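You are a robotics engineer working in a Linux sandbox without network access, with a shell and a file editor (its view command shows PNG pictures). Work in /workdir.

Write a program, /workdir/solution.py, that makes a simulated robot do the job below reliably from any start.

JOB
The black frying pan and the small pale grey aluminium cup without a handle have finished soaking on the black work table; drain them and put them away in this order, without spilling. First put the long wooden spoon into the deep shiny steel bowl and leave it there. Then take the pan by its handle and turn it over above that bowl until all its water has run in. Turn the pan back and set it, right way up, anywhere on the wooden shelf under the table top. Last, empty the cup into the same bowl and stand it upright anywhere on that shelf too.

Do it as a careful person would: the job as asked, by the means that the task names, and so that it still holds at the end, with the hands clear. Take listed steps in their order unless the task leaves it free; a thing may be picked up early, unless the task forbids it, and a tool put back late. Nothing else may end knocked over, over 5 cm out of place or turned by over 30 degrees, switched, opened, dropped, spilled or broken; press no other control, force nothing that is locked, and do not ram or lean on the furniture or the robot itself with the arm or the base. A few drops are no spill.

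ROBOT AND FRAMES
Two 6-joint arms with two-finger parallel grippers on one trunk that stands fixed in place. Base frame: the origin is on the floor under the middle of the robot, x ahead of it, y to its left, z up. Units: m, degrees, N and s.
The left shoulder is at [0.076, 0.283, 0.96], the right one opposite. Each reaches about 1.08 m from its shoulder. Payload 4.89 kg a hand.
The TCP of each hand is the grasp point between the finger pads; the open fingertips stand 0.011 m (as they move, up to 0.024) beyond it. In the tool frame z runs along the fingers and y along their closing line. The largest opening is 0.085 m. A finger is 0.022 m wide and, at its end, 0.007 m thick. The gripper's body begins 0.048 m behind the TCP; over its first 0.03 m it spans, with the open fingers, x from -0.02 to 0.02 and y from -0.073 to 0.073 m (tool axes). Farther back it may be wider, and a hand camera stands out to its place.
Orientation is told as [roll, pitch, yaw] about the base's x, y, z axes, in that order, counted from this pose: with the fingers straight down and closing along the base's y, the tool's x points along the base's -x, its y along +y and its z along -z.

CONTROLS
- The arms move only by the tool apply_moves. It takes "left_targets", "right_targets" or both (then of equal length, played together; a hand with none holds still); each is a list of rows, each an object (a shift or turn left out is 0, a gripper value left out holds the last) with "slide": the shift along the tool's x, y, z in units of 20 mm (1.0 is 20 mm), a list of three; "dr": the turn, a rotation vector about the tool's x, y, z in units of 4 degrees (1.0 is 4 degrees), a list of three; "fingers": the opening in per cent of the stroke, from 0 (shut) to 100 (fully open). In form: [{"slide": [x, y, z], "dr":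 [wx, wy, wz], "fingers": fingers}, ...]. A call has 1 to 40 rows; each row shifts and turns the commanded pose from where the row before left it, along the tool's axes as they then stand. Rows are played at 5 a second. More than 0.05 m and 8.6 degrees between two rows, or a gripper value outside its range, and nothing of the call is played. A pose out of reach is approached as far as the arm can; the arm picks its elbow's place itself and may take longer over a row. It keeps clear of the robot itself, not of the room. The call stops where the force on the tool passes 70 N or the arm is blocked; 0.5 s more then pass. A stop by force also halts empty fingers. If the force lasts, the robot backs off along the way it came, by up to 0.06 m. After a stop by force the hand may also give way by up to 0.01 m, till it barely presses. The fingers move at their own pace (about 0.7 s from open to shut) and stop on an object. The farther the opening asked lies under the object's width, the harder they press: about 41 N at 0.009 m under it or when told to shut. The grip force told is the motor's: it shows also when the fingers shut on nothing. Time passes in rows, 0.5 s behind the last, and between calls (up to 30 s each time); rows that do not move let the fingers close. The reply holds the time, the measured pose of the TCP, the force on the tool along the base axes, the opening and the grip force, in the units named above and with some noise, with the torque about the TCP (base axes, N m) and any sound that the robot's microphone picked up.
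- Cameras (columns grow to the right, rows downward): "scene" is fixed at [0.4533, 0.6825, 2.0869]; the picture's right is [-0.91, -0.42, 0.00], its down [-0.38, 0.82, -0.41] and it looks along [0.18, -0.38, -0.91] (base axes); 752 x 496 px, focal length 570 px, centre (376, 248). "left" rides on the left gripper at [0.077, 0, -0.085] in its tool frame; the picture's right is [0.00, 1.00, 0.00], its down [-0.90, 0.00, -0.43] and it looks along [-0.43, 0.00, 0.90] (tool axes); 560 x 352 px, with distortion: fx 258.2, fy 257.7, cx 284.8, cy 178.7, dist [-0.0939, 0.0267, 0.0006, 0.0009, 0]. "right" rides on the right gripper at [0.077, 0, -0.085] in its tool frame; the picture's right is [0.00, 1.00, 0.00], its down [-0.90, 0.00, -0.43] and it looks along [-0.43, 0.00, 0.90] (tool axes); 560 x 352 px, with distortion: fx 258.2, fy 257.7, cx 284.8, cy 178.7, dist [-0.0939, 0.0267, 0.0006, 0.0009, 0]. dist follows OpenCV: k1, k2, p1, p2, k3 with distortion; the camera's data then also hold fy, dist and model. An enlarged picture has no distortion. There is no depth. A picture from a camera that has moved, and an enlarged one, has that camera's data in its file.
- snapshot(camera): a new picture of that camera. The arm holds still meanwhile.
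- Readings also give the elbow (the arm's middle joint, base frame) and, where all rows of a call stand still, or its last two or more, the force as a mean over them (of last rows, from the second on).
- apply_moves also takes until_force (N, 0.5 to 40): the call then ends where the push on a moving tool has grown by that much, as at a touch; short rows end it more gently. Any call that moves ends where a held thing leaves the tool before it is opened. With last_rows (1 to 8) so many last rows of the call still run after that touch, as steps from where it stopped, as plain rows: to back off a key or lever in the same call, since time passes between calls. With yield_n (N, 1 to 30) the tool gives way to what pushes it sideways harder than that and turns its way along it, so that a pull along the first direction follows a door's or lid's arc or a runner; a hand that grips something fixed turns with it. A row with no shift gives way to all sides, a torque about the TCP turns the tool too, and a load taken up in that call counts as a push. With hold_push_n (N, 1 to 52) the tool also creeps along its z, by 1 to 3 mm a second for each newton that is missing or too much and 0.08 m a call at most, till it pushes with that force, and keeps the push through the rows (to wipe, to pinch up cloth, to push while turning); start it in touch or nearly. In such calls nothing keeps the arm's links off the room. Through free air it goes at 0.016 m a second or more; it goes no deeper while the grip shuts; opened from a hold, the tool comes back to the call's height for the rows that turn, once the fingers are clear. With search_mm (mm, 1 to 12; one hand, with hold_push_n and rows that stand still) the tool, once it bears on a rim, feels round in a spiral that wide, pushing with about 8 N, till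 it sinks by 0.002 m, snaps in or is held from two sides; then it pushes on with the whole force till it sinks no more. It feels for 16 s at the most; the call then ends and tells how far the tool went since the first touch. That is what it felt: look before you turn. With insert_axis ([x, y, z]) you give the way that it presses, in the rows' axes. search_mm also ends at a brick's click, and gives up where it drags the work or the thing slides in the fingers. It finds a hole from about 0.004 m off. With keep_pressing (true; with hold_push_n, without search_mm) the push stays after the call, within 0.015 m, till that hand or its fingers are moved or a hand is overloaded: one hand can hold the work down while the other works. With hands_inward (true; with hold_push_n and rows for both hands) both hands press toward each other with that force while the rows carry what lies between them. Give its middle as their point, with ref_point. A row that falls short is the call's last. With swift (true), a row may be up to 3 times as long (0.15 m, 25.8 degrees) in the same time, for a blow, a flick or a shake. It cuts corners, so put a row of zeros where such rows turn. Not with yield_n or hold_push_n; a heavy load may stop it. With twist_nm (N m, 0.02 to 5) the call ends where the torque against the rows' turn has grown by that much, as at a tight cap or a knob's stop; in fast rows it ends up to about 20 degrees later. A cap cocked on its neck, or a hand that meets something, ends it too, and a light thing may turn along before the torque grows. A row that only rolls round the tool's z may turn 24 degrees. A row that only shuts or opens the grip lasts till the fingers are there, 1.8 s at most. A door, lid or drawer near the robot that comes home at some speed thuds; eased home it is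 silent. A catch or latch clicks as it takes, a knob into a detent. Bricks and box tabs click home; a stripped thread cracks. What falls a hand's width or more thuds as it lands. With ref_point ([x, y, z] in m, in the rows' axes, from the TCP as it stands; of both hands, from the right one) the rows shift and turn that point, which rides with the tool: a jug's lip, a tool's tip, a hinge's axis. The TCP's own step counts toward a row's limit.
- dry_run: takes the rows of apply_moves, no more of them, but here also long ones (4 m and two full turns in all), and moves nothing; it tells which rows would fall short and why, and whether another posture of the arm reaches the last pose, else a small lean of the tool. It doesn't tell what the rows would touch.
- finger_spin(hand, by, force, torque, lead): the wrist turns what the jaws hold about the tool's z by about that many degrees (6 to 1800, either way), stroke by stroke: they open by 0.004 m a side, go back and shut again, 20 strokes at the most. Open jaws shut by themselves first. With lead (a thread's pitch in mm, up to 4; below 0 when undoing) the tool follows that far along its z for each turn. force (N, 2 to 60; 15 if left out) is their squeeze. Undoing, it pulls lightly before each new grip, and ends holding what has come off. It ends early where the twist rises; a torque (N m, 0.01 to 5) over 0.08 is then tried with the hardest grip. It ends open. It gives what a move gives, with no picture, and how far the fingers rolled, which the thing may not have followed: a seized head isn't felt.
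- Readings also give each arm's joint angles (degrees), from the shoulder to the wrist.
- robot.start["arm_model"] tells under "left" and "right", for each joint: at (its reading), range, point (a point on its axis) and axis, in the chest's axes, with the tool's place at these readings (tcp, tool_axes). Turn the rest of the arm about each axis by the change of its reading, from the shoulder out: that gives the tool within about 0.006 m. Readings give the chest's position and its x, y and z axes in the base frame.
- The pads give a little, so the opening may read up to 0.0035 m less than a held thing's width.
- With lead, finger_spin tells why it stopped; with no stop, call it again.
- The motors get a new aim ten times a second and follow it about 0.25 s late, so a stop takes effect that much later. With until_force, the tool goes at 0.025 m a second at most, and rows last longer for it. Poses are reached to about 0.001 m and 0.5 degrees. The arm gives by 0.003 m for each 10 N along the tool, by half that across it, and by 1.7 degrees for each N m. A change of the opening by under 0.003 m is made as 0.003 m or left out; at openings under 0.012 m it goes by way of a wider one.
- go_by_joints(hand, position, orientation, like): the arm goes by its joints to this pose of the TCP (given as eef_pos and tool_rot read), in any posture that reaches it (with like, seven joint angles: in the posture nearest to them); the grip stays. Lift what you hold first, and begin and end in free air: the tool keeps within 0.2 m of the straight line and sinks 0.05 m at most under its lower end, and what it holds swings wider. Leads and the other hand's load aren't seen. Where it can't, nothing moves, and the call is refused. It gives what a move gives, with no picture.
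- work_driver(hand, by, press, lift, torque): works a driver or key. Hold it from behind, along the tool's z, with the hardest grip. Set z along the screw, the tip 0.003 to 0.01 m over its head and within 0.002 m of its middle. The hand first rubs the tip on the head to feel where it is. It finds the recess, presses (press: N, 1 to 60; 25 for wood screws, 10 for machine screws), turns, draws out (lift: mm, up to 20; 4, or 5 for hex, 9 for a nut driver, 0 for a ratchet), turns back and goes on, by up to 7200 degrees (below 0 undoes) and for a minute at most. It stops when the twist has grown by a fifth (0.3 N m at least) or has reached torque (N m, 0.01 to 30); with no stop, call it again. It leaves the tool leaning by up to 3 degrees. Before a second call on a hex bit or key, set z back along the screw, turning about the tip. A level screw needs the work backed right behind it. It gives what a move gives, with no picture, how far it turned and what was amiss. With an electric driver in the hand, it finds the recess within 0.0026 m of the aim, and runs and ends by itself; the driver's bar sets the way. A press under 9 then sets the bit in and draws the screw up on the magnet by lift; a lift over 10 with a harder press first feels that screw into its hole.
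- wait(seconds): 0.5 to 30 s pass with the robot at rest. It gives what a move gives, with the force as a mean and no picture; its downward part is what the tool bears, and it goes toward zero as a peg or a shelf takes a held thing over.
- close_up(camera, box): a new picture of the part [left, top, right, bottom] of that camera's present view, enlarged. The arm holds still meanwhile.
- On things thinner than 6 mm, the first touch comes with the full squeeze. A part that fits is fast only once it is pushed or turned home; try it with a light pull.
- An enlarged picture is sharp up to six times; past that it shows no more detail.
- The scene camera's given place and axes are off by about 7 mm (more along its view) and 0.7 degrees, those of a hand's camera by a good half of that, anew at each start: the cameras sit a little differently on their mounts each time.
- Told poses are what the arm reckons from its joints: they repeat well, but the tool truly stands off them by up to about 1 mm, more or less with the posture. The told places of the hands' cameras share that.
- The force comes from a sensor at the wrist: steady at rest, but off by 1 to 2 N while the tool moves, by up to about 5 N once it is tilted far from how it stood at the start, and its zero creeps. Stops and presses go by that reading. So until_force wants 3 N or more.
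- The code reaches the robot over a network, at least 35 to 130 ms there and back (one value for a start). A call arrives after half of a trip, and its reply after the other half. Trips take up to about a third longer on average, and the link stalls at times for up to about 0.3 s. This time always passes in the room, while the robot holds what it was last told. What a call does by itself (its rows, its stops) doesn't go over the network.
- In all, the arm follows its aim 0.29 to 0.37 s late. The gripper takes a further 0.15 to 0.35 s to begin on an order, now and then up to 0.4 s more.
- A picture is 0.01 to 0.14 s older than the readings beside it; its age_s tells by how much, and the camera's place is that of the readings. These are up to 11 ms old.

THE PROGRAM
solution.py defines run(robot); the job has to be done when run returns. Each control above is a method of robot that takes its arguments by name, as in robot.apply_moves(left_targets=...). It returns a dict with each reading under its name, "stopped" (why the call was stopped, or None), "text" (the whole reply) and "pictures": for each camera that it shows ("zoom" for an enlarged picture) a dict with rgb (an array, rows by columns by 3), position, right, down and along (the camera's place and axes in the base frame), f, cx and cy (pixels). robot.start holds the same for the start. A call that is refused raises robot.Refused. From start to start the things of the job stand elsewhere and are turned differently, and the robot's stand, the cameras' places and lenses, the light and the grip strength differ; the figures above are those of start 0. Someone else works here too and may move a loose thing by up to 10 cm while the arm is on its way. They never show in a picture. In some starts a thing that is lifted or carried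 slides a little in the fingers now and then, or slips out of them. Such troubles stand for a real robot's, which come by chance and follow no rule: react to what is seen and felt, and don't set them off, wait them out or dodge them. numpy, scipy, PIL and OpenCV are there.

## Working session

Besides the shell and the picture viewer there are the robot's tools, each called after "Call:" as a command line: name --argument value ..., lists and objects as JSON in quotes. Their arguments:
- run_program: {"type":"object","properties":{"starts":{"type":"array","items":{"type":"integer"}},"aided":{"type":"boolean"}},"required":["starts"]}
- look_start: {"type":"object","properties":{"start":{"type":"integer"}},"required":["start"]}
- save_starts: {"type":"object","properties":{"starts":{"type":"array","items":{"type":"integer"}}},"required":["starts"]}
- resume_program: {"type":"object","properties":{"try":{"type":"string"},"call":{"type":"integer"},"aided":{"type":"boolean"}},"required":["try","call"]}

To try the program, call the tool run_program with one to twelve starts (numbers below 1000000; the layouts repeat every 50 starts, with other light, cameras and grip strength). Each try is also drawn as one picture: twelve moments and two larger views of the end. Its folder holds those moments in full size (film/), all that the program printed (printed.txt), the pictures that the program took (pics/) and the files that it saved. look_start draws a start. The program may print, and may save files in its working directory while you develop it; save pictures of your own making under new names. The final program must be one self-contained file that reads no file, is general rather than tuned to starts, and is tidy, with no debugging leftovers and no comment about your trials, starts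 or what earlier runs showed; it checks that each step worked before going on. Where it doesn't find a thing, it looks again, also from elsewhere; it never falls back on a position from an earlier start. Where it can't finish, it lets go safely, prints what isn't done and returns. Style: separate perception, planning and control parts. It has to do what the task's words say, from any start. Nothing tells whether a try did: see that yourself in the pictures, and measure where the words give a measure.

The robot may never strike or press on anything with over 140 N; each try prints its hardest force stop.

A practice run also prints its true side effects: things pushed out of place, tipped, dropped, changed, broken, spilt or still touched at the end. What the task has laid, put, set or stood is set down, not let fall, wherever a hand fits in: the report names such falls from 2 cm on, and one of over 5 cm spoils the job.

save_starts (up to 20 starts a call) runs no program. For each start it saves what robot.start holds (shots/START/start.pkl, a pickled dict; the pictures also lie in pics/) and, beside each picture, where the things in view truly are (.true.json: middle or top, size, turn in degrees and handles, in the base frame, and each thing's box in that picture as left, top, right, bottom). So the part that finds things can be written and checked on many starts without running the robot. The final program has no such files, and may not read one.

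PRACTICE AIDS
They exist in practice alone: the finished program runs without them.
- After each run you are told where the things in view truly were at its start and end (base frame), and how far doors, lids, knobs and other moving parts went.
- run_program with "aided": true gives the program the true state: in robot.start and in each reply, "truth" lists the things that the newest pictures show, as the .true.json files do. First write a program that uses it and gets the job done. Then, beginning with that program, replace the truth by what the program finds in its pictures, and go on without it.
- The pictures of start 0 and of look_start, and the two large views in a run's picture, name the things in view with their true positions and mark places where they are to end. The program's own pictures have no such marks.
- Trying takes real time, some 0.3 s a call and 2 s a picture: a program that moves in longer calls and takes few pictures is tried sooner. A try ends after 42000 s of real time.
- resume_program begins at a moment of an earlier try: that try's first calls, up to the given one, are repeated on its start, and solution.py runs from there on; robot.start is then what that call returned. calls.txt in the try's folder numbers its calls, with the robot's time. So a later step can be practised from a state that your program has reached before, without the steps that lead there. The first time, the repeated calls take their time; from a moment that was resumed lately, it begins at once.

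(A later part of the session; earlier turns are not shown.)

```bash
cd /workdir; cat src/c_model.py src/e_control.py
```

```text
# ================================================================================================
# Planning: the arm and the room
# ================================================================================================
def dot(a, b):
    return (a * b).sum(-1)


def beads(start, end, radius, count):
    """Spheres (middle, radius) that fill a link."""
    return [(start + (end - start) * k, radius) for k in np.linspace(0, 1, count)]


def joined(links, *names):
    """The spheres of several links as (middles for each pose, radii)."""
    return np.concatenate([links[name][0] for name in names], 1), np.concatenate([links[name][1] for name in names])


def sphere_gap(a, b):
    squares = dot(a[0], a[0])[:, :, None] + dot(b[0], b[0])[:, None] - 2 * a[0] @ np.swapaxes(b[0], 1, 2)
    return (np.sqrt(np.abs(squares)) - a[1][:, None] - b[1]).min((1, 2))


class ArmModel:
    """Closed-form kinematics of an arm (elbow up) and its links as spheres. The right arm mirrors the left."""
    JOINTS = [0, 1, 3, 4, 5, 6]
    GRIPPER = np.array([(0, y * side, z, radius) for side in (1, -1) for y, z, radius
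                        in ((0.02, 0, 0.018), (0.028, -0.028, 0.018), (0.044, -0.058, 0.021), (0.042, -0.085, 0.02))]
                       + [(0.08, 0, -0.097, 0.027), (-0.042, 0, -0.102, 0.022)]
                       + [(0, 0, z, 0.04) for z in np.linspace(-0.105, -0.3, 6)])

    def __init__(self, start, side):
        model = start['arm_model'][LEFT]
        self.flipped = False
        self.mirror = np.diag([1.0, 1.0 if side == LEFT else -1.0, 1.0, 1.0])
        points = np.array(model['point'])[self.JOINTS]
        axes = np.array(model['axis'])[self.JOINTS]
        self.limits = np.array(model['range'])[self.JOINTS]
        self.base = points[0] + start['chest position']
        flat = points - np.outer((points - points[0]) @ axes[1], axes[1])
        self.upper, self.fore = np.linalg.norm(np.diff(flat[1:4], axis=0), axis=1)
        self.aside = (points[0] - points[4]) @ axes[1]
        self.wrist = (points[5] - points[4]) @ axes[4]
        self.hand = np.linalg.norm(points[4] + self.wrist * axes[4] - model['tcp'])

    def frames(self, joints):
        """The arm plane's normal, the elbow, the forearm's end in the wrist's plane, and the wrist's axis."""
        pan, lift, bend, pitch = np.radians(joints[:, :4]).T
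        ahead = np.c_[np.cos(pan), -np.sin(pan), 0 * pan]

        def leaning(angle):
            return ahead * np.sin(angle)[:, None] + Z * np.cos(angle)[:, None]
        normal = np.cross(Z, ahead)
        elbow = self.base + self.upper * leaning(lift)
        joint = elbow + self.fore * leaning(lift + bend) - self.aside * normal
        return normal, elbow, joint, leaning(lift + bend - pitch + np.pi / 2)

    def tool_poses(self, joints):
        normal, _, joint, axis = self.frames(joints)
        swing, roll = np.radians(joints[:, 4:5]), np.radians(joints[:, 5:6])
        along = -normal * np.cos(swing) - np.cross(axis, normal) * np.sin(swing)
        across = -axis * np.cos(roll) + np.cross(along, axis) * np.sin(roll)
        poses = shift(*(joint + self.wrist * axis + self.hand * along).T)
        poses[:, :3, :3] = np.stack([across, np.cross(along, across), along], -1)
        return self.mirror @ poses @ self.mirror

    def joints(self, poses):
        """Joint angles for an array of tool poses; a pose out of reach gets a straight elbow."""
        poses = self.mirror @ poses @ self.mirror
        along, across = poses[:, :3, 2], poses[:, :3, 0]
        reach = place(poses) - self.hand * along - self.base
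        azimuth = np.arctan2(reach[:, 1], reach[:, 0])
        azimuth += np.arcsin(np.minimum(self.aside / np.hypot(reach[:, 0], reach[:, 1]), 1))
        ahead = np.c_[np.cos(azimuth), np.sin(azimuth), 0 * azimuth]
        normal = np.cross(Z, ahead)
        swing = np.arccos(np.clip(-dot(along, normal), -0.999999, 0.999999)) * (-1 if self.flipped else 1)
        axis = np.cross(along, normal) / np.sin(swing)[:, None]
        out, up = dot(reach - self.wrist * axis, ahead), reach[:, 2] - self.wrist * axis[:, 2]
        cosine = (out ** 2 + up ** 2 - self.upper ** 2 - self.fore ** 2) / (2 * self.upper * self.fore)
        bend = np.arccos(np.clip(cosine, -1, 1))
        lift = np.arctan2(out, up) - np.arctan2(self.fore * np.sin(bend), self.upper + self.fore * np.cos(bend))
        pitch = lift + bend + np.pi / 2 - np.arctan2(dot(axis, ahead), axis[:, 2])
        roll = np.arctan2(dot(np.cross(axis, across), along), -dot(axis, across))
        joints = np.degrees(np.c_[-azimuth, lift, bend, pitch, swing, roll])
        middle = self.limits.mean(1)
        joints[0] = (joints[0] - middle + 180) % 360 - 180 + middle
        return np.degrees(np.unwrap(np.radians(joints), axis=0))

    def links(self, joints, poses):
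        normal, elbow, joint, axis = (vectors @ self.mirror[:3, :3] for vectors in self.frames(joints))
        fore_end, centre = joint + self.aside * normal, joint + self.wrist * axis
        base = np.broadcast_to(self.base @ self.mirror[:3, :3], elbow.shape)
        links = {
            'base': beads(base, base - 0.14 * Z, 0.07, 3),
            'upper': beads(base - 0.138 * normal, elbow - 0.138 * normal, 0.055, 7)
            + beads(elbow - 0.16 * normal, elbow + 0.01 * normal, 0.06, 4),
            'fore': beads(elbow, fore_end, 0.042, 9),
            'wrist': beads(fore_end + 0.02 * normal, joint, 0.042, 4) + beads(joint - 0.02 * axis, centre, 0.042, 3),
        }
        links = {name: (np.stack([s[0] for s in spheres], 1), np.array([s[1] for s in spheres]))
                 for name, spheres in links.items()}
        return {**links, 'hand': (carry_points(poses, self.GRIPPER[:, :3]), self.GRIPPER[:, 3])}


def box(low, high):
    """Obstacles are functions that give the distance of points from them."""
    def distance(points):
        out = np.maximum(np.array(low) - points, points - np.array(high))
        return np.linalg.norm(np.maximum(out, 0), axis=-1) + np.minimum(out.max(-1), 0)
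    return distance


def drum(rim, radius):
    """An upright cylinder that ends at the given middle of its rim."""
    def distance(points):
        out = np.stack([np.linalg.norm(points[..., :2] - rim[:2], axis=-1) - radius,
                        np.maximum(points[..., 2] - rim[2], rim[2] - 0.1 - points[..., 2])], -1)
        return np.linalg.norm(np.maximum(out, 0), axis=-1) + np.minimum(out.max(-1), 0)
    return distance


def rod(start, end, radius):
    def distance(points):
        part = np.clip((points - start) @ (end - start) / np.sum((end - start) ** 2), 0, 1)
        return np.linalg.norm(points - start - part[..., None] * (end - start), axis=-1) - radius
    return distance


def body(vessel):
    """Points on the outside of a vessel, in its frame."""
    middle = (vessel.radius + vessel.foot_radius) / 2
    return np.vstack([ring(vessel.radius), ring(middle + 0.005, -vessel.height / 2),
                      ring(vessel.foot_radius, -vessel.height), ring(vessel.foot_radius / 2, -vessel.height, 8)])


def outline(vessel):
    handle = [handle_point(reach) for reach in np.linspace(0.17, HANDLE_END, 5) if vessel is PAN]
    return np.vstack([body(vessel), *handle])


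class Room:
    """What is known to stand about, and how much room a motion of the arms leaves."""
    METRES_PER_DEGREE = 0.002

    def __init__(self, arms, hands):
        self.arms, self.hands = arms, hands
        self.obstacles = {'stand': box([-0.14, -0.52, 0.0], [0.15, 0.52, 0.8])}

    def add_table(self, edge):
        """Only the front strip counts as free: low things stand behind it, and tall ones farther back."""
        self.obstacles['table'] = box([edge, -2, TABLE_TOP - TABLE_THICKNESS], [2, 2, TABLE_TOP])
        self.obstacles['low things'] = box([edge + 0.28, -2, TABLE_TOP], [2, 2, TABLE_TOP + 0.09])
        self.obstacles['tall things'] = box([edge + 0.49, -2, TABLE_TOP], [2, 2, TABLE_TOP + 0.45])

    def add_shelf(self, shelf):
        self.obstacles['shelf'] = box([shelf.front, -2, 0], [2, 2, SHELF_TOP])
        self.obstacles['right leg'] = box([shelf.front - 0.04, -2, 0], [2, shelf.right, TABLE_TOP - 0.08])
        self.obstacles['left leg'] = box([shelf.front - 0.04, shelf.left, 0], [2, 2, TABLE_TOP - 0.08])
        for number, (low, high) in enumerate(shelf.taken):
            self.obstacles[f'shelf thing {number}'] = box([*low, SHELF_TOP], [*high, SHELF_TOP + 0.15])

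    def add_vessel(self, vessel, pose):
        wall = drum(place(pose), vessel.radius)
        handle = rod(*carry_points(pose, np.array([handle_point(PAN.radius), handle_point(HANDLE_END)])), 0.015)
        self.obstacles[vessel.name] = (lambda p: np.minimum(wall(p), handle(p))) if vessel is PAN else wall

    def add_spoon(self, pose):
        self.obstacles['spoon'] = rod(place(pose), place(pose @ shift(SPOON_LENGTH)), SPOON_RADIUS)

    def distance(self, points, ignore=()):
        return min(distance(points).min() for name, distance in self.obstacles.items() if name not in ignore)

    def margins(self, moves, load=None, ignore=(), load_ignores=()):
        """Room left by joints, links and load at each step. Moves are tool poses by side; other arms stand still."""
        obstacles = {name: distance for name, distance in self.obstacles.items() if name not in ignore}
        result, links = {}, {}
        for side, arm in self.arms.items():
            poses = moves.get(side, self.hands[side][None])
            joints = arm.joints(poses)
            links[side] = own = arm.links(joints, poses)
            if side not in moves:
                continue
            to_limit = np.minimum(joints - arm.limits[:, 0], arm.limits[:, 1] - joints).min(1)
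            to_singular = np.minimum(90 - np.abs(np.abs(joints[:, 4]) - 90), joints[:, 2]) - 10
            result[side, 'joints'] = np.minimum(to_limit, to_singular) * self.METRES_PER_DEGREE
            result[side, 'itself'] = np.minimum(sphere_gap(own['hand'], own['fore']), sphere_gap(
                joined(own, 'wrist', 'hand'), joined(own, 'base', 'upper')))
            points, radii = joined(own, 'upper', 'fore', 'wrist', 'hand')
            for name, distance in obstacles.items():
                result[side, name] = (distance(points) - radii).min(1)
        result[LEFT, RIGHT] = sphere_gap(*(joined(own, *own) for own in links.values()))
        if load is not None:
            for name in obstacles.keys() - set(load_ignores):
                result['load', name] = obstacles[name](load).min(1)
            for side, own in links.items():
                parts = joined(own, 'base', 'upper', 'fore', *(() if side in moves else ('wrist', 'hand')))
                result['load', side] = sphere_gap((load[:, ::2], np.zeros(load[:, ::2].shape[1])), parts)
        return result

    def margin(self, moves, load=None, ignore=(), load_ignores=()):
        return least(self.margins(moves, load, ignore, load_ignores))


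# ================================================================================================
# Control
# ================================================================================================
@dataclass(frozen=True)
class Pace:
    """Top speed (m/s), top rate of turn (degrees/s) and the time taken to reach them."""
    speed: float
    turning: float
    ramp: float


BRISK = Pace(0.22, 38, 0.5)
CAREFUL = Pace(0.07, 20, 0.6)
CARRYING = Pace(0.2, 30, 0.9)
STEADY = Pace(0.08, 12, 2.0)
SLIDING = Pace(0.04, 12, 1.6)
CREEPING = Pace(0.012, 4, 1.2)
ROWS_PER_SECOND, ROWS_PER_CALL = 5, 40


def timed(motion, pace):
    """Cut a motion into runs of poses, one for each call, that start and end gently."""
    fractions = np.linspace(0, 1, 200)
    sizes = [np.linalg.norm(part, axis=1) / top for path in motion.values()
             for part, top in zip(steps(path(fractions)), (pace.speed, pace.turning))]
    clock = np.r_[0, np.cumsum(np.max(sizes, axis=0) + 1e-6)]
    calls = int(np.ceil(clock[-1] / (ROWS_PER_CALL / ROWS_PER_SECOND - pace.ramp)))
    share = clock[-1] / calls
    ramp = min(pace.ramp, np.sqrt(share * pace.ramp))
    count = min(ROWS_PER_CALL, int(np.ceil((max(share, ramp) + ramp) * ROWS_PER_SECOND)))
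    time = (np.arange(count) + 0.5) / ROWS_PER_SECOND
    progress = np.cumsum(np.sin(np.pi / 2 * np.minimum(1, np.minimum(time, time[::-1]) / ramp)) ** 2)
    runs = [np.interp((call + progress / progress[-1]) * share, clock, fractions) for call in range(calls)]
    return [{side: path(run) for side, path in motion.items()} for run in runs]


class Control:
    """Both arms with their grippers. Aims are the poses that the hands were last told."""

    def __init__(self, robot):
        self.robot, self.reading = robot, robot.start
        self.aims = {side: self.pose(side) for side in BOTH}
        self.loaded, self.way_back = (), []

    def read(self, side, name):
        return np.array(self.reading[f'{side}_{name}'])

    def pose(self, side):
        pose = shift(*self.read(side, 'eef_pos'))
        pose[:3, :3] = Rotation.from_euler('xyz', self.read(side, 'tool_rot'), degrees=True).as_matrix()
        return pose @ FINGERS_DOWN

    def play(self, moves, opening=None, **options):
        """One row for each pose; tells whether all were played. A loaded arm sags, so its rows start from its aim."""
        targets, sags, paths = {}, {}, {}
        for side, poses in moves.items():
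            start = self.aims[side] if side in self.loaded else self.pose(side)
            sags[side], paths[side] = inverse(self.pose(side)) @ start, np.concatenate([[start], poses])
            rows = [{'slide': (a / 0.02).tolist(), 'dr': (b / 4).tolist()} for a, b in zip(*steps(paths[side]))]
            if opening is not None:
                rows[0]['fingers'] = 100 * opening / STROKE
            targets[f'{side}_targets'] = rows
        self.reading = self.robot.apply_moves(**targets, **options)
        for side, poses in moves.items():
            self.aims[side] = self.pose(side) @ sags[side] if self.reading['stopped'] else poses[-1]
        if set(moves) == set(self.loaded):
            played = np.argmin(sum(np.abs(path - self.aims[side]).sum((1, 2)) for side, path in paths.items()))
            self.way_back.append({side: path[:played][::-1] for side, path in paths.items()})
        return not self.reading['stopped']

    def play_all(self, moves, opening=None):
        for first in range(0, max(map(len, moves.values())), ROWS_PER_CALL):
            if not self.play({side: poses[first:first + ROWS_PER_CALL] for side, poses in moves.items()}, opening):
                raise Trouble(self.reading['stopped'])
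        for side in moves:
            distance, angle = difference(self.aims[side], self.pose(side))
            if distance > 0.025 or angle > 7:
                self.aims[side] = self.pose(side)
                raise Trouble(f'the {side} arm fell short of its goal')

    def follow(self, motion, pace, opening=None):
        for moves in timed(motion, pace):
            self.play_all(moves, opening)

    def go(self, goals, pace, opening=None):
        self.follow({side: straight(self.aims[side], goal) for side, goal in goals.items()}, pace, opening)

    def go_by_joints(self, side, goal, joints):
        angles = Rotation.from_matrix((goal @ FINGERS_DOWN)[:3, :3]).as_euler('xyz', degrees=True)
        self.reading = self.robot.go_by_joints(hand=side, position=place(goal).tolist(),
                                               orientation=angles.tolist(), like=np.insert(joints, 2, 0).tolist())
        self.aims[side] = self.pose(side)
        if self.reading['stopped']:
            raise Trouble(self.reading['stopped'])

    def flipped(self, side):
        return bool(self.read(side, 'joint angles')[5] < 0)

    def feel_towards(self, goals, force):
        """Go slowly until the push has grown by this force; tells whether it did."""
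        count = int(max(difference(self.aims[side], goal)[0] for side, goal in goals.items()) / 0.004) + 2
        moves = {side: sampled(straight(self.aims[side], goal), count)[1:] for side, goal in goals.items()}
        return not self.play(moves, until_force=force)

    def lower_to_touch(self, depth, force):
        return self.feel_towards({side: moved(self.aims[side], -depth * Z) for side in self.loaded}, force)

    def go_back(self):
        """Take what is held back along the way that it came."""
        for moves in self.way_back[::-1]:
            self.play_all(moves)

    def set_opening(self, sides, opening):
        rows = [{'fingers': 100 * opening / STROKE}]
        self.reading = self.robot.apply_moves(**{f'{side}_targets': rows for side in sides})

    def grip(self, sides):
        """Shut the jaws, one hand after the other."""
        self.loaded, self.way_back = sides, []
        for side in sides:
            self.set_opening([side], 0.0)

    def release(self, opening):
        sides, self.loaded = self.loaded, ()
        self.set_opening(sides, opening)

    def holds(self, side, widths):
        return widths[0] < self.read(side, 'opening') < widths[1] and self.read(side, 'grasp_force') > 5

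    def weight(self):
        """The downward force on the loaded hands."""
        return -sum(self.read(side, 'wrist_force')[2] for side in self.loaded)

    def wait(self, seconds):
        self.reading = self.robot.wait(seconds=seconds)


class Cameras:
    """Takes pictures, and makes up for how each camera sits off its told place."""

    def __init__(self, robot, control):
        self.robot, self.control = robot, control
        self.errors = {camera: np.zeros(3) for camera in (LEFT, RIGHT, SCENE)}
        self.whole_scene = View(robot.start['pictures'][SCENE])

    def hand(self, side):
        picture = self.robot.snapshot(camera=side)['pictures'][side]
        return HandView(picture, self.control.read(side, 'opening'), self.errors[side])

    def scene(self, target):
        """The scene camera's enlarged picture round a place, or None where that is out of its sight."""
        size = np.array(self.whole_scene.rgb.shape[1::-1])
        middle = self.whole_scene.pixels(target)
        if not (np.all(middle > 0) and np.all(middle < size)):
            return None
        half = np.minimum(self.whole_scene.scale(target) * np.array([0.45, 0.3]), size / 2)
        middle = np.clip(middle, half, size - half)
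        box = np.r_[middle - half, middle + half].round().astype(int).tolist()
        return View(self.robot.close_up(camera=SCENE, box=box)['pictures']['zoom'], self.errors[SCENE])

    def view(self, camera, target):
        return self.scene(target) if camera == SCENE else self.hand(camera)
```

```bash
cd /workdir; cat src/d_plan.py
```

```text
# ================================================================================================
# Planning: grips and motions. A grip is the tool's pose in the frame of the thing it holds.
# ================================================================================================
NEEDED, AMPLE = 0.008, 0.04
STAND_OFF, OVER_HANDLE, OVER_SPOT = 0.07, 0.15, 0.04
# How far the corners of a path may shift and turn, relative to each other.
LEVEL, ANY_WAY = np.array([1, 1, 1, 200, 0, 0]), np.array([1, 1, 1, 200, 100, 100])
SPOON_BALANCE, SPOON_RISE, OVER_SPOON = 0.135, 0.14, 0.13
SPOON_LEAN, SPOON_REST = 54.0, 44.0
# By tilt: how high the lip must be over the bowl's rim for the vessel and the hands to clear it,
# and after how many seconds each tilt is reached, so that the water runs in a thin, even stream.
LIP_OVER_BOWL = {PAN: PchipInterpolator((0, 20, 40, 90, 140), (0.076, 0.052, 0.03, 0.028, 0.04)),
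                 CUP: PchipInterpolator((0, 45, 60, 90, 140), (0.1, 0.07, 0.062, 0.048, 0.048))}
TILT_TIMES = {PAN: ((0, 10, 20, 26, 36, 60, 140), (0, 1.8, 5, 6.6, 8.4, 11, 17)),
              CUP: ((0, 20, 50, 85, 140), (0, 1.4, 3.4, 5.6, 8.2))}


def least(margins, only=None):
    return min(room.min() for parts, room in margins.items() if only is None or only in parts)


def best(what, options, margin, cost=lambda option: 0.0, needed=NEEDED, ample=AMPLE):
    """The option that leaves most room, up to an ample margin, at least cost."""
    chosen, score = None, -np.inf
    for option in sorted(options, key=cost):
        if ample - cost(option) <= score:
            break
        room = margin(option)
        if room >= needed and min(room, ample) - cost(option) > score:
            chosen, score = option, min(room, ample) - cost(option)
    if chosen is None:
        raise Trouble(f'there is no room to {what}')
    return chosen


def eased(what, sketches, freedom, margins):
    """The corners of a way that leaves room: the most promising sketch, with its inner corners shifted as needed."""
    def rooms(corners):
        """A row for each kind of margin. A tight start doesn't count against the way out of it."""
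        rows = np.array(list(margins(corners).values()))
        return rows + np.maximum(0.012 - rows[:, :1], 0) * np.maximum(np.linspace(1, -3, rows.shape[1]), 0)

    def lack(corners):
        return np.maximum(AMPLE - rooms(corners), 0).ravel()

    def roomy(corners, wanted):
        """Whether the way leaves this much, as far as its ends allow."""
        rows = rooms(corners)
        fractions = np.linspace(0, 1, rows.shape[1])
        ends = np.minimum(rows[:, :1] + 0.06 * fractions, rows[:, -1:] + 0.06 * fractions[::-1])
        return rows.min() > NEEDED and np.all(rows > np.minimum(wanted, np.minimum(ends, rows[:, [0, -1]].max(1)[:, None]) - 0.003))

    def shifted(values, corners):
        return corners + np.pad(values.reshape(len(corners) - 2, -1) * freedom, ((1, 1), (0, 0)))
    results = []
    for corners in sorted(np.array(sketches, float), key=lambda corners: np.sum(lack(corners) ** 2))[:3]:
        if not roomy(corners, 0.032):
            values = least_squares(lambda values: np.r_[lack(shifted(values, corners)) ** 1.5, 0.004 * values],
                                   np.zeros(corners[1:-1].size), x_scale=0.05, max_nfev=20, ftol=0.01).x
            corners = shifted(values, corners)
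        if roomy(corners, 0.022):
            return corners
        results.append(corners)
    return best(what, results, lambda corners: rooms(corners).min(), lambda corners: np.sum(lack(corners) ** 2))


def spoon_grips(spoon):
    """From above at its point of balance, so that it has no urge to swing, with the fingertips clear of the table."""
    tools = [spoon @ shift(SPOON_BALANCE) @ turn(Y, 25) @ turn(Z, flip) @ FINGERS_DOWN @ shift(z=-0.006) for flip in (180, 0)]
    return [inverse(spoon) @ tool @ shift(z=min(0, place(tool)[2] - TABLE_TOP - 0.028)) for tool in tools]


def pan_pinch(lean):
    """From above on the handle. It can't bear the pan, but slides and turns it on the table."""
    return shift(*handle_point(0.18)) @ turn(Y, -lean) @ turn(Z, 180) @ FINGERS_DOWN


def handle_grip(reach, slant, roll):
    handle = shift(*handle_point(reach)) @ turn(Y, -HANDLE_SLOPE)
    return handle @ turn(X, roll) @ turn(Z, slant) @ turn(Y, -90) @ turn(Z, -90) @ shift(z=-0.005)


# The left jaws shut from above and below near the pan, the right ones from both sides at the handle's end.
PAN_GRIPS = {LEFT: handle_grip(0.175, -70, 0), RIGHT: handle_grip(0.297, 25, 90)}
# From the side, camera on top, where the cup's wall is steep and still narrow enough for the jaws.
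CUP_GRIP = shift(z=0.045 - CUP.height) @ turn(Y, -75) @ turn(Z, 180) @ FINGERS_DOWN @ shift(z=-0.005)


def cup_pinch(angle, flip):
    """From above on the cup's wall."""
    return turn(Z, angle) @ shift(CUP.radius - 0.002) @ turn(Y, 7) @ turn(Z, 90 + flip) @ FINGERS_DOWN @ shift(z=0.004)


def looking(target, distance, way, dip, roll=180.0):
    """Tool pose whose camera has the target in the part of its picture that the fingers leave free."""
    camera = shift(*target) @ turn(Z, way - 90) @ turn(X, -90 - dip) @ shift(z=-distance) @ turn(Z, roll) @ turn(X, -9)
    return camera @ inverse(CAMERA)


def spoon_in_bowl(bowl, angle, lean):
    """The spoon with its tip just over the bowl's bottom."""
    return shift(*place(bowl)) @ turn(Z, angle) @ shift(-0.022, 0, 0.012 - BOWL.height) @ turn(Y, -lean)


def pan_in_hands(pan, hands_then, hands_now):
    """Where the pan is now, by how the line through both hands has shifted and turned since they gripped it."""
    carried = hands_now[LEFT] @ inverse(hands_then[LEFT])
    pivot = place(hands_now[LEFT])
    twist = np.cross(unit(place(carried @ hands_then[RIGHT]) - pivot), unit(place(hands_now[RIGHT]) - pivot))
    return shift(*pivot) @ spin(twist) @ shift(*-pivot) @ carried @ pan


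@dataclass(frozen=True)
class Pour:
    """A vessel's turn about its lip, which stays low over the bowl's middle."""
    vessel: Vessel
    lip: float       # the way from the lip to the vessel's middle, counted from its heading
    first: float     # its heading while level
    last: float      # its heading from a tilt of 120 degrees on
    tilt: float      # the farthest tilt

    def poses(self, bowl, tilts):
        tilts = np.asarray(tilts, float)
        way = np.interp(tilts, (0, 120), (self.first, self.last)) + self.lip
        lip = shift(*place(bowl)) @ turn(Z, way) @ shift(0.005, 0, LIP_OVER_BOWL[self.vessel](tilts))
        return lip @ turn(Y, -tilts) @ shift(self.vessel.radius) @ turn(Z, -self.lip)

    def tilts(self, rate):
        """The tilts at this many steps a second, with a gentle start and end."""
        angles, times = TILT_TIMES[self.vessel]
        tilts = PchipInterpolator(times, angles)(np.arange(0, np.interp(self.tilt, angles, times), 1 / rate))
        return gaussian_filter1d(np.r_[[0.0] * 3, tilts, [self.tilt] * 5], 1.5, mode='nearest')


class Planner:
    """Chooses among ways to do each step by the room that they leave."""

    def __init__(self, start, hands):
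        self.arms = {side: ArmModel(start, side) for side in BOTH}
        self.room = Room(self.arms, hands)
        self.hands, self.edge, self.shelf = hands, None, None

    @contextmanager
    def wrist_flipped(self):
        """Plan for the left arm's other posture, in which its camera stays on top of a level hand."""
        before, self.arms[LEFT].flipped = self.arms[LEFT].flipped, True
        try:
            yield
        finally:
            self.arms[LEFT].flipped = before

    def carrying_margins(self, vessel, grips, poses, ignore=(), load_ignores=()):
        return self.room.margins({side: poses @ grip for side, grip in grips.items()},
                                 carry_points(poses, outline(vessel)), (vessel.name, *ignore), load_ignores)

    def transit(self, side, goal, load=None, ignore=()):
        """Motion in which the joints turn evenly: over the things or round the table's edge, and well clear of the other arm."""
        arm, start = self.arms[side], self.hands[side]

        def margins(corners):
            poses = arm.tool_poses(sampled(curve(corners), 30))
            rooms = self.room.margins({side: poses}, None if load is None else carry_points(poses, load), ignore)
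            return {**rooms, BOTH: 0.4 * rooms[BOTH] + 0.004}
        ways = [[moved(start, rise * Z), moved(goal, rise * Z)] for rise in (0.0, 0.1, 0.2)]
        if min(place(start)[2], place(goal)[2]) < TABLE_TOP:
            ways += [[moved(pose, [self.edge - 0.12 - place(pose)[0], aside, 0.05]) for pose in (start, goal)]
                     for aside in (0.0, 0.2, -0.2)]
        sketches = [[arm.joints(pose[None])[0] for pose in (start, *way, goal)] for way in ways]
        line = curve(eased(f'move the {side} arm', sketches, 150.0, margins))
        return {side: lambda fractions: arm.tool_poses(line(fractions))}

    def viewpoints(self, side, target, distance, dips=(75, 55)):
        """Poses to look at a place from, the nearest first and each from another side."""
        arm = self.arms[side]
        now, rated = arm.joints(self.hands[side][None]), []
        for way, dip, roll in product(range(-90, 91, 30), dips, range(0, 360, 45)):
            pose = looking(target, distance, way, dip, roll)[None]
            sight = np.linspace(place(pose[0] @ CAMERA), target, 20)
            if self.room.margin({side: pose}) > 0.025 and self.room.obstacles['table'](sight).min() > 0.01:
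                rated.append((np.linalg.norm(arm.joints(pose) - now) + 2 * abs(dip - dips[0]), way, pose[0]))
        while rated:
            _, way, pose = min(rated, key=lambda entry: entry[0])
            rated = [entry for entry in rated if abs(entry[1] - way) > 45]
            yield pose

    def lookout(self, bowl):
        """Pose from which the right hand watches the bowl, out of the left arm's way."""
        def pose(option):
            return looking(place(bowl) - 0.05 * Y, *option)
        return pose(best('watch the bowl', product((0.58, 0.68), (75, 60), (44, 36), (180, 135, 225)),
                         lambda option: self.room.margin({RIGHT: pose(option)[None]}),
                         lambda option: 0.02 * option[0] - 1e-4 * (option[1] + option[2] - abs(option[3] - 180) / 9)))

    def route(self, what, vessel, grips, sketches, freedom, load_ignores):
        """Path of a carried vessel."""
        return rounded(eased(what, sketches, freedom, lambda corners: self.carrying_margins(
            vessel, grips, sampled(rounded(corners), 6 * len(corners)), (), load_ignores)))

    def pour_margins(self, pour, grips, bowl):
        poses = pour.poses(bowl, np.linspace(0, pour.tilt, 12))
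        if pour.vessel is PAN:
            poses = np.concatenate([[moved(poses[0], OVER_SPOON * Z)], poses])
        with self.wrist_flipped():
            return self.carrying_margins(pour.vessel, grips, poses, ('pan',), ('bowl',))

    def pan_pour(self, grips, bowl):
        """The lip lies between the pan's nose and its side; the nearer the nose, the less the grips bear."""
        options = [Pour(PAN, *values) for values in product((46, 53, 60), (232, 240, 248), (280, 290, 300), (132, 120, 105))]
        return best('turn the pan over', options, lambda pour: least(self.pour_margins(pour, grips, bowl)),
                    lambda pour: pour.lip * 6e-4 - pour.tilt * 4e-4 + (pour.last - pour.first) * 5e-5, 0.012, 0.02)

    def spoon_place(self, spoon, grips, places):
        """One of the grips, and the way that the spoon is to lean in the bowl: out of the pan's way and not over the cup."""
        bowl, free = places[BOWL], {}
        pour, (pinch, slide) = self.pan_pour(PAN_GRIPS, bowl), self.pan_slide(places)
        for angle in np.arange(-30.0, 151, 15):
            self.room.add_spoon(spoon_in_bowl(bowl, angle, SPOON_REST))
            rooms = self.pour_margins(pour, PAN_GRIPS, bowl), self.sliding_margins(pinch, slide), self.lifting_margins(slide([1])[0])
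            free[angle] = min(*(least(margins, 'spoon') for margins in rooms),
                              0.01 + self.room.obstacles['spoon'](place(places[CUP]) + 0.1 * Z) / 4)
        del self.room.obstacles['spoon']

        def margin(option):
            ends = spoon, spoon_in_bowl(bowl, option[1], SPOON_LEAN)
            poses = np.array([moved(end, rise * Z) for end in ends for rise in (0, SPOON_RISE)]) @ grips[option[0]]
            return min(self.room.margin({LEFT: poses}, ignore=('pan', 'bowl', 'table', 'low things')), free[option[1]])
        number, angle = best('lean the spoon in the bowl', product(range(len(grips)), free), margin,
                             lambda option: abs(option[1] - 45) * 1e-4 + option[0] * 2e-3)
        return grips[number], angle

    def lifting_margins(self, pan):
        """Room for both hands to come at the handle of a pan that stands here, and to raise it."""
        poses = shift(z=np.array([0, 0.05, 0.1, 0.15])) @ pan
        moves = {side: np.concatenate([[pan @ grip @ shift(z=-STAND_OFF)], poses @ grip]) for side, grip in PAN_GRIPS.items()}
        with self.wrist_flipped():
            return self.room.margins(moves, carry_points(np.concatenate([[pan], poses]), outline(PAN)), ('pan',), ('table',))

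    def sliding_margins(self, pinch, path):
        return self.carrying_margins(PAN, {LEFT: pinch}, sampled(path, 20), ('low things',), ('table', 'tall things'))

    def pan_slide(self, places):
        """Grip and path to slide the pan clear of the bowl and the cup and turn its handle out over the table's edge."""
        start = corner(places[PAN], -70)
        x, clear = self.edge + PAN.foot_radius - 0.01, max(place(places[vessel])[1] + vessel.radius for vessel in (BOWL, CUP))

        def at(y, angle):
            return np.array([x, y, start[2], angle, 0, 0])

        def goal_margin(goal):
            margins = self.lifting_margins(rounded([goal, goal])([0])[0])
            return min(least(margins), least(margins, 'load') - 0.02)
        goals = [at(clear + PAN.radius + gap, angle) for gap in np.arange(0.03, 0.35, 0.04) for angle in range(-145, -109, 5)]
        turning = max(start[1], clear + HANDLE_END + 0.04) if start[3] > -110 else start[1]
        goal = best('turn the pan', goals, goal_margin, lambda goal: abs(goal[1] - turning) * 0.03)
        way = turning - start[1]
        path = rounded([start, at(start[1] + 0.1 * way, start[3]), at(start[1] + 0.5 * way, start[3] - 12),
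                        at(turning, min(start[3] - 45, -45)), at(turning, -110), goal] if start[3] > -90 else [start, goal])

        def lean_margin(lean):
            above = places[PAN] @ pan_pinch(lean) @ shift(z=-OVER_HANDLE)
            return min(least(self.sliding_margins(pan_pinch(lean), path)), least(self.room.margins({LEFT: above[None]}), 'joints'))
        lean = best('slide the pan', (11, 20, 30, 40), lean_margin, lambda lean: lean * 1e-3, ample=0.025)
        return pan_pinch(lean), path

    def pan_to_bowl(self, grips, start, goal):
        """Level path from just over the table to a place high over the goal, passing above the spoon."""
        start, goal = corner(start, 240), corner(goal, 240)
        up = np.r_[start[:2], goal[2], start[3:]]
        return self.route('carry the pan to the bowl', PAN, grips, [[start, (start + 3 * up) / 4, (up + goal) / 2, goal]],
                          LEVEL, ('table',))

    def shelf_spot(self, vessel, grips, headings):
        """Where the vessel is to stand on the shelf, as a corner."""
        def margin(spot):
            poses = sampled(rounded([spot, spot + [0, 0, 0.04, 0, 0, 0], spot + [-0.1, 0, 0.05, 0, 0, 0]]), 3)
            leaving = {side: poses[:1] @ grip @ shift(z=-STAND_OFF) for side, grip in grips.items()}
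            return min(least(self.carrying_margins(vessel, grips, poses, (), ('shelf',))),
                       self.room.margin(leaving, ignore=(vessel.name,)))
        x = self.shelf.front + vessel.foot_radius + (0.025 if vessel is PAN else 0.045)
        spots = [np.array([x, y, SHELF_TOP + vessel.height, angle, 0, 0]) for angle in headings
                 for y in np.arange(self.shelf.right + vessel.radius, self.shelf.left - vessel.radius, 0.025)]
        return best(f'stand the {vessel.name} on the shelf', spots, margin, lambda spot: 0.003 * spot[1], 0.004)

    def shelf_route(self, vessel, grips, start, spot, gates, freedom):
        """Path from over the bowl through one of the gates before the table's edge to just over the spot on the shelf."""
        start, goal = corner(start, spot[3]), spot + [0, 0, OVER_SPOT, 0, 0, 0]
        heights = (start[2], TABLE_TOP + 0.03, TABLE_TOP - 0.14)
        sketches = [[start, *(np.insert(gate, 2, z) for z in heights), goal + [-0.2, 0, 0.15, 0, 0, 0],
                     goal + [-0.08, 0, 0.03, 0, 0, 0], goal] for gate in gates]
        return self.route(f'bring the {vessel.name} to the shelf', vessel, grips, sketches, freedom, ())

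    def pan_to_shelf(self, grips, start):
        spot = self.shelf_spot(PAN, grips, np.arange(200.0, 236, 5))
        gates = [(self.edge - 0.19, y, angle, -10, -10) for y, angle in ((0.15, 230), (0.3, 245), (0.4, 260), (0.5, 275))]
        return self.shelf_route(PAN, grips, start, spot, gates, ANY_WAY)

    def cup_to_shelf(self, grips, start):
        spot = self.shelf_spot(CUP, grips, np.arange(-45.0, 46, 15))
        gates = [(self.edge - 0.11, y, angle, 0, 0) for y, angle in product((-0.1, 0.1, 0.3, 0.6, 0.8), (-60, -20, 20, 60))]
        return self.shelf_route(CUP, grips, start, spot, gates, LEVEL)

    def cup_approach(self, cup):
        """The heading from which the hand has most room to come at the cup, and that room."""
        def margin(angle):
            grasp = shift(*place(cup)) @ turn(Z, angle) @ CUP_GRIP
            poses = np.array([moved(grasp @ shift(z=-0.11), 0.06 * Z), grasp @ shift(z=-0.06), grasp, moved(grasp, 0.1 * Z)])
            return min(AMPLE, self.room.margin({LEFT: poses}, ignore=('cup', 'table')))
        with self.wrist_flipped():
            angle = max(np.arange(-80.0, 81, 10), key=lambda angle: margin(angle) - abs(angle) * 5e-5)
            return angle, margin(angle)

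    def cup_fetch(self, cup, bowl):
        """Pinch for a cup that the hand can't come at from the side, and a place near the table's edge where it can."""
        def spot_margin(spot):
            return min(self.cup_approach(spot)[1], self.room.distance(carry_points(spot, outline(CUP)), ('table', 'cup')) - 0.03)

        def pinch_margin(pinch):
            poses = np.array([moved(pose, rise * Z) for pose in (cup, spot) for rise in (0, 0.12)]) @ pinch
            return self.room.margin({LEFT: poses}, ignore=('cup', 'low things'))
        spots = [shift(self.edge + 0.1, place(bowl)[1] + aside, place(cup)[2]) @ turn(Z, heading(cup))
                 for aside in (-0.2, -0.26, 0.2, 0.26, 0.32)]
        spot = best('stand the cup in the open', spots, spot_margin, lambda spot: 0.02 * difference(cup, spot)[0])
        return best('pinch the cup', [cup_pinch(*option) for option in product(range(0, 360, 30), (0, 180))], pinch_margin), spot

    def cup_pour(self, grips, start, bowl):
        pours = [Pour(CUP, lip, angle, angle, 125) for lip in (-90, 90) for angle in np.arange(-60.0, 61, 15)]
        return best('empty the cup', pours, lambda pour: least(self.pour_margins(pour, grips, bowl)),
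                    lambda pour: abs(pour.first - heading(start)) * 5e-5
                    + 0.05 * difference(start, pour.poses(bowl, [0])[0])[0], 0.005, 0.02)

    def cup_route(self, grips, start, goal):
        """Level path over the things on the table."""
        start, goal, height = corner(start), corner(goal, heading(start)), TABLE_TOP + BOWL.height + CUP.height + 0.03
        up, over = (np.r_[end[:2], height, end[3:]] for end in (start, goal))
        sketches = [[start, up, (up + over) / 2 - [back, 0, 0, 0, 0, 0], over, goal] for back in (0.0, 0.12)]
        return self.route('carry the cup', CUP, grips, sketches, LEVEL, ('table',))
```

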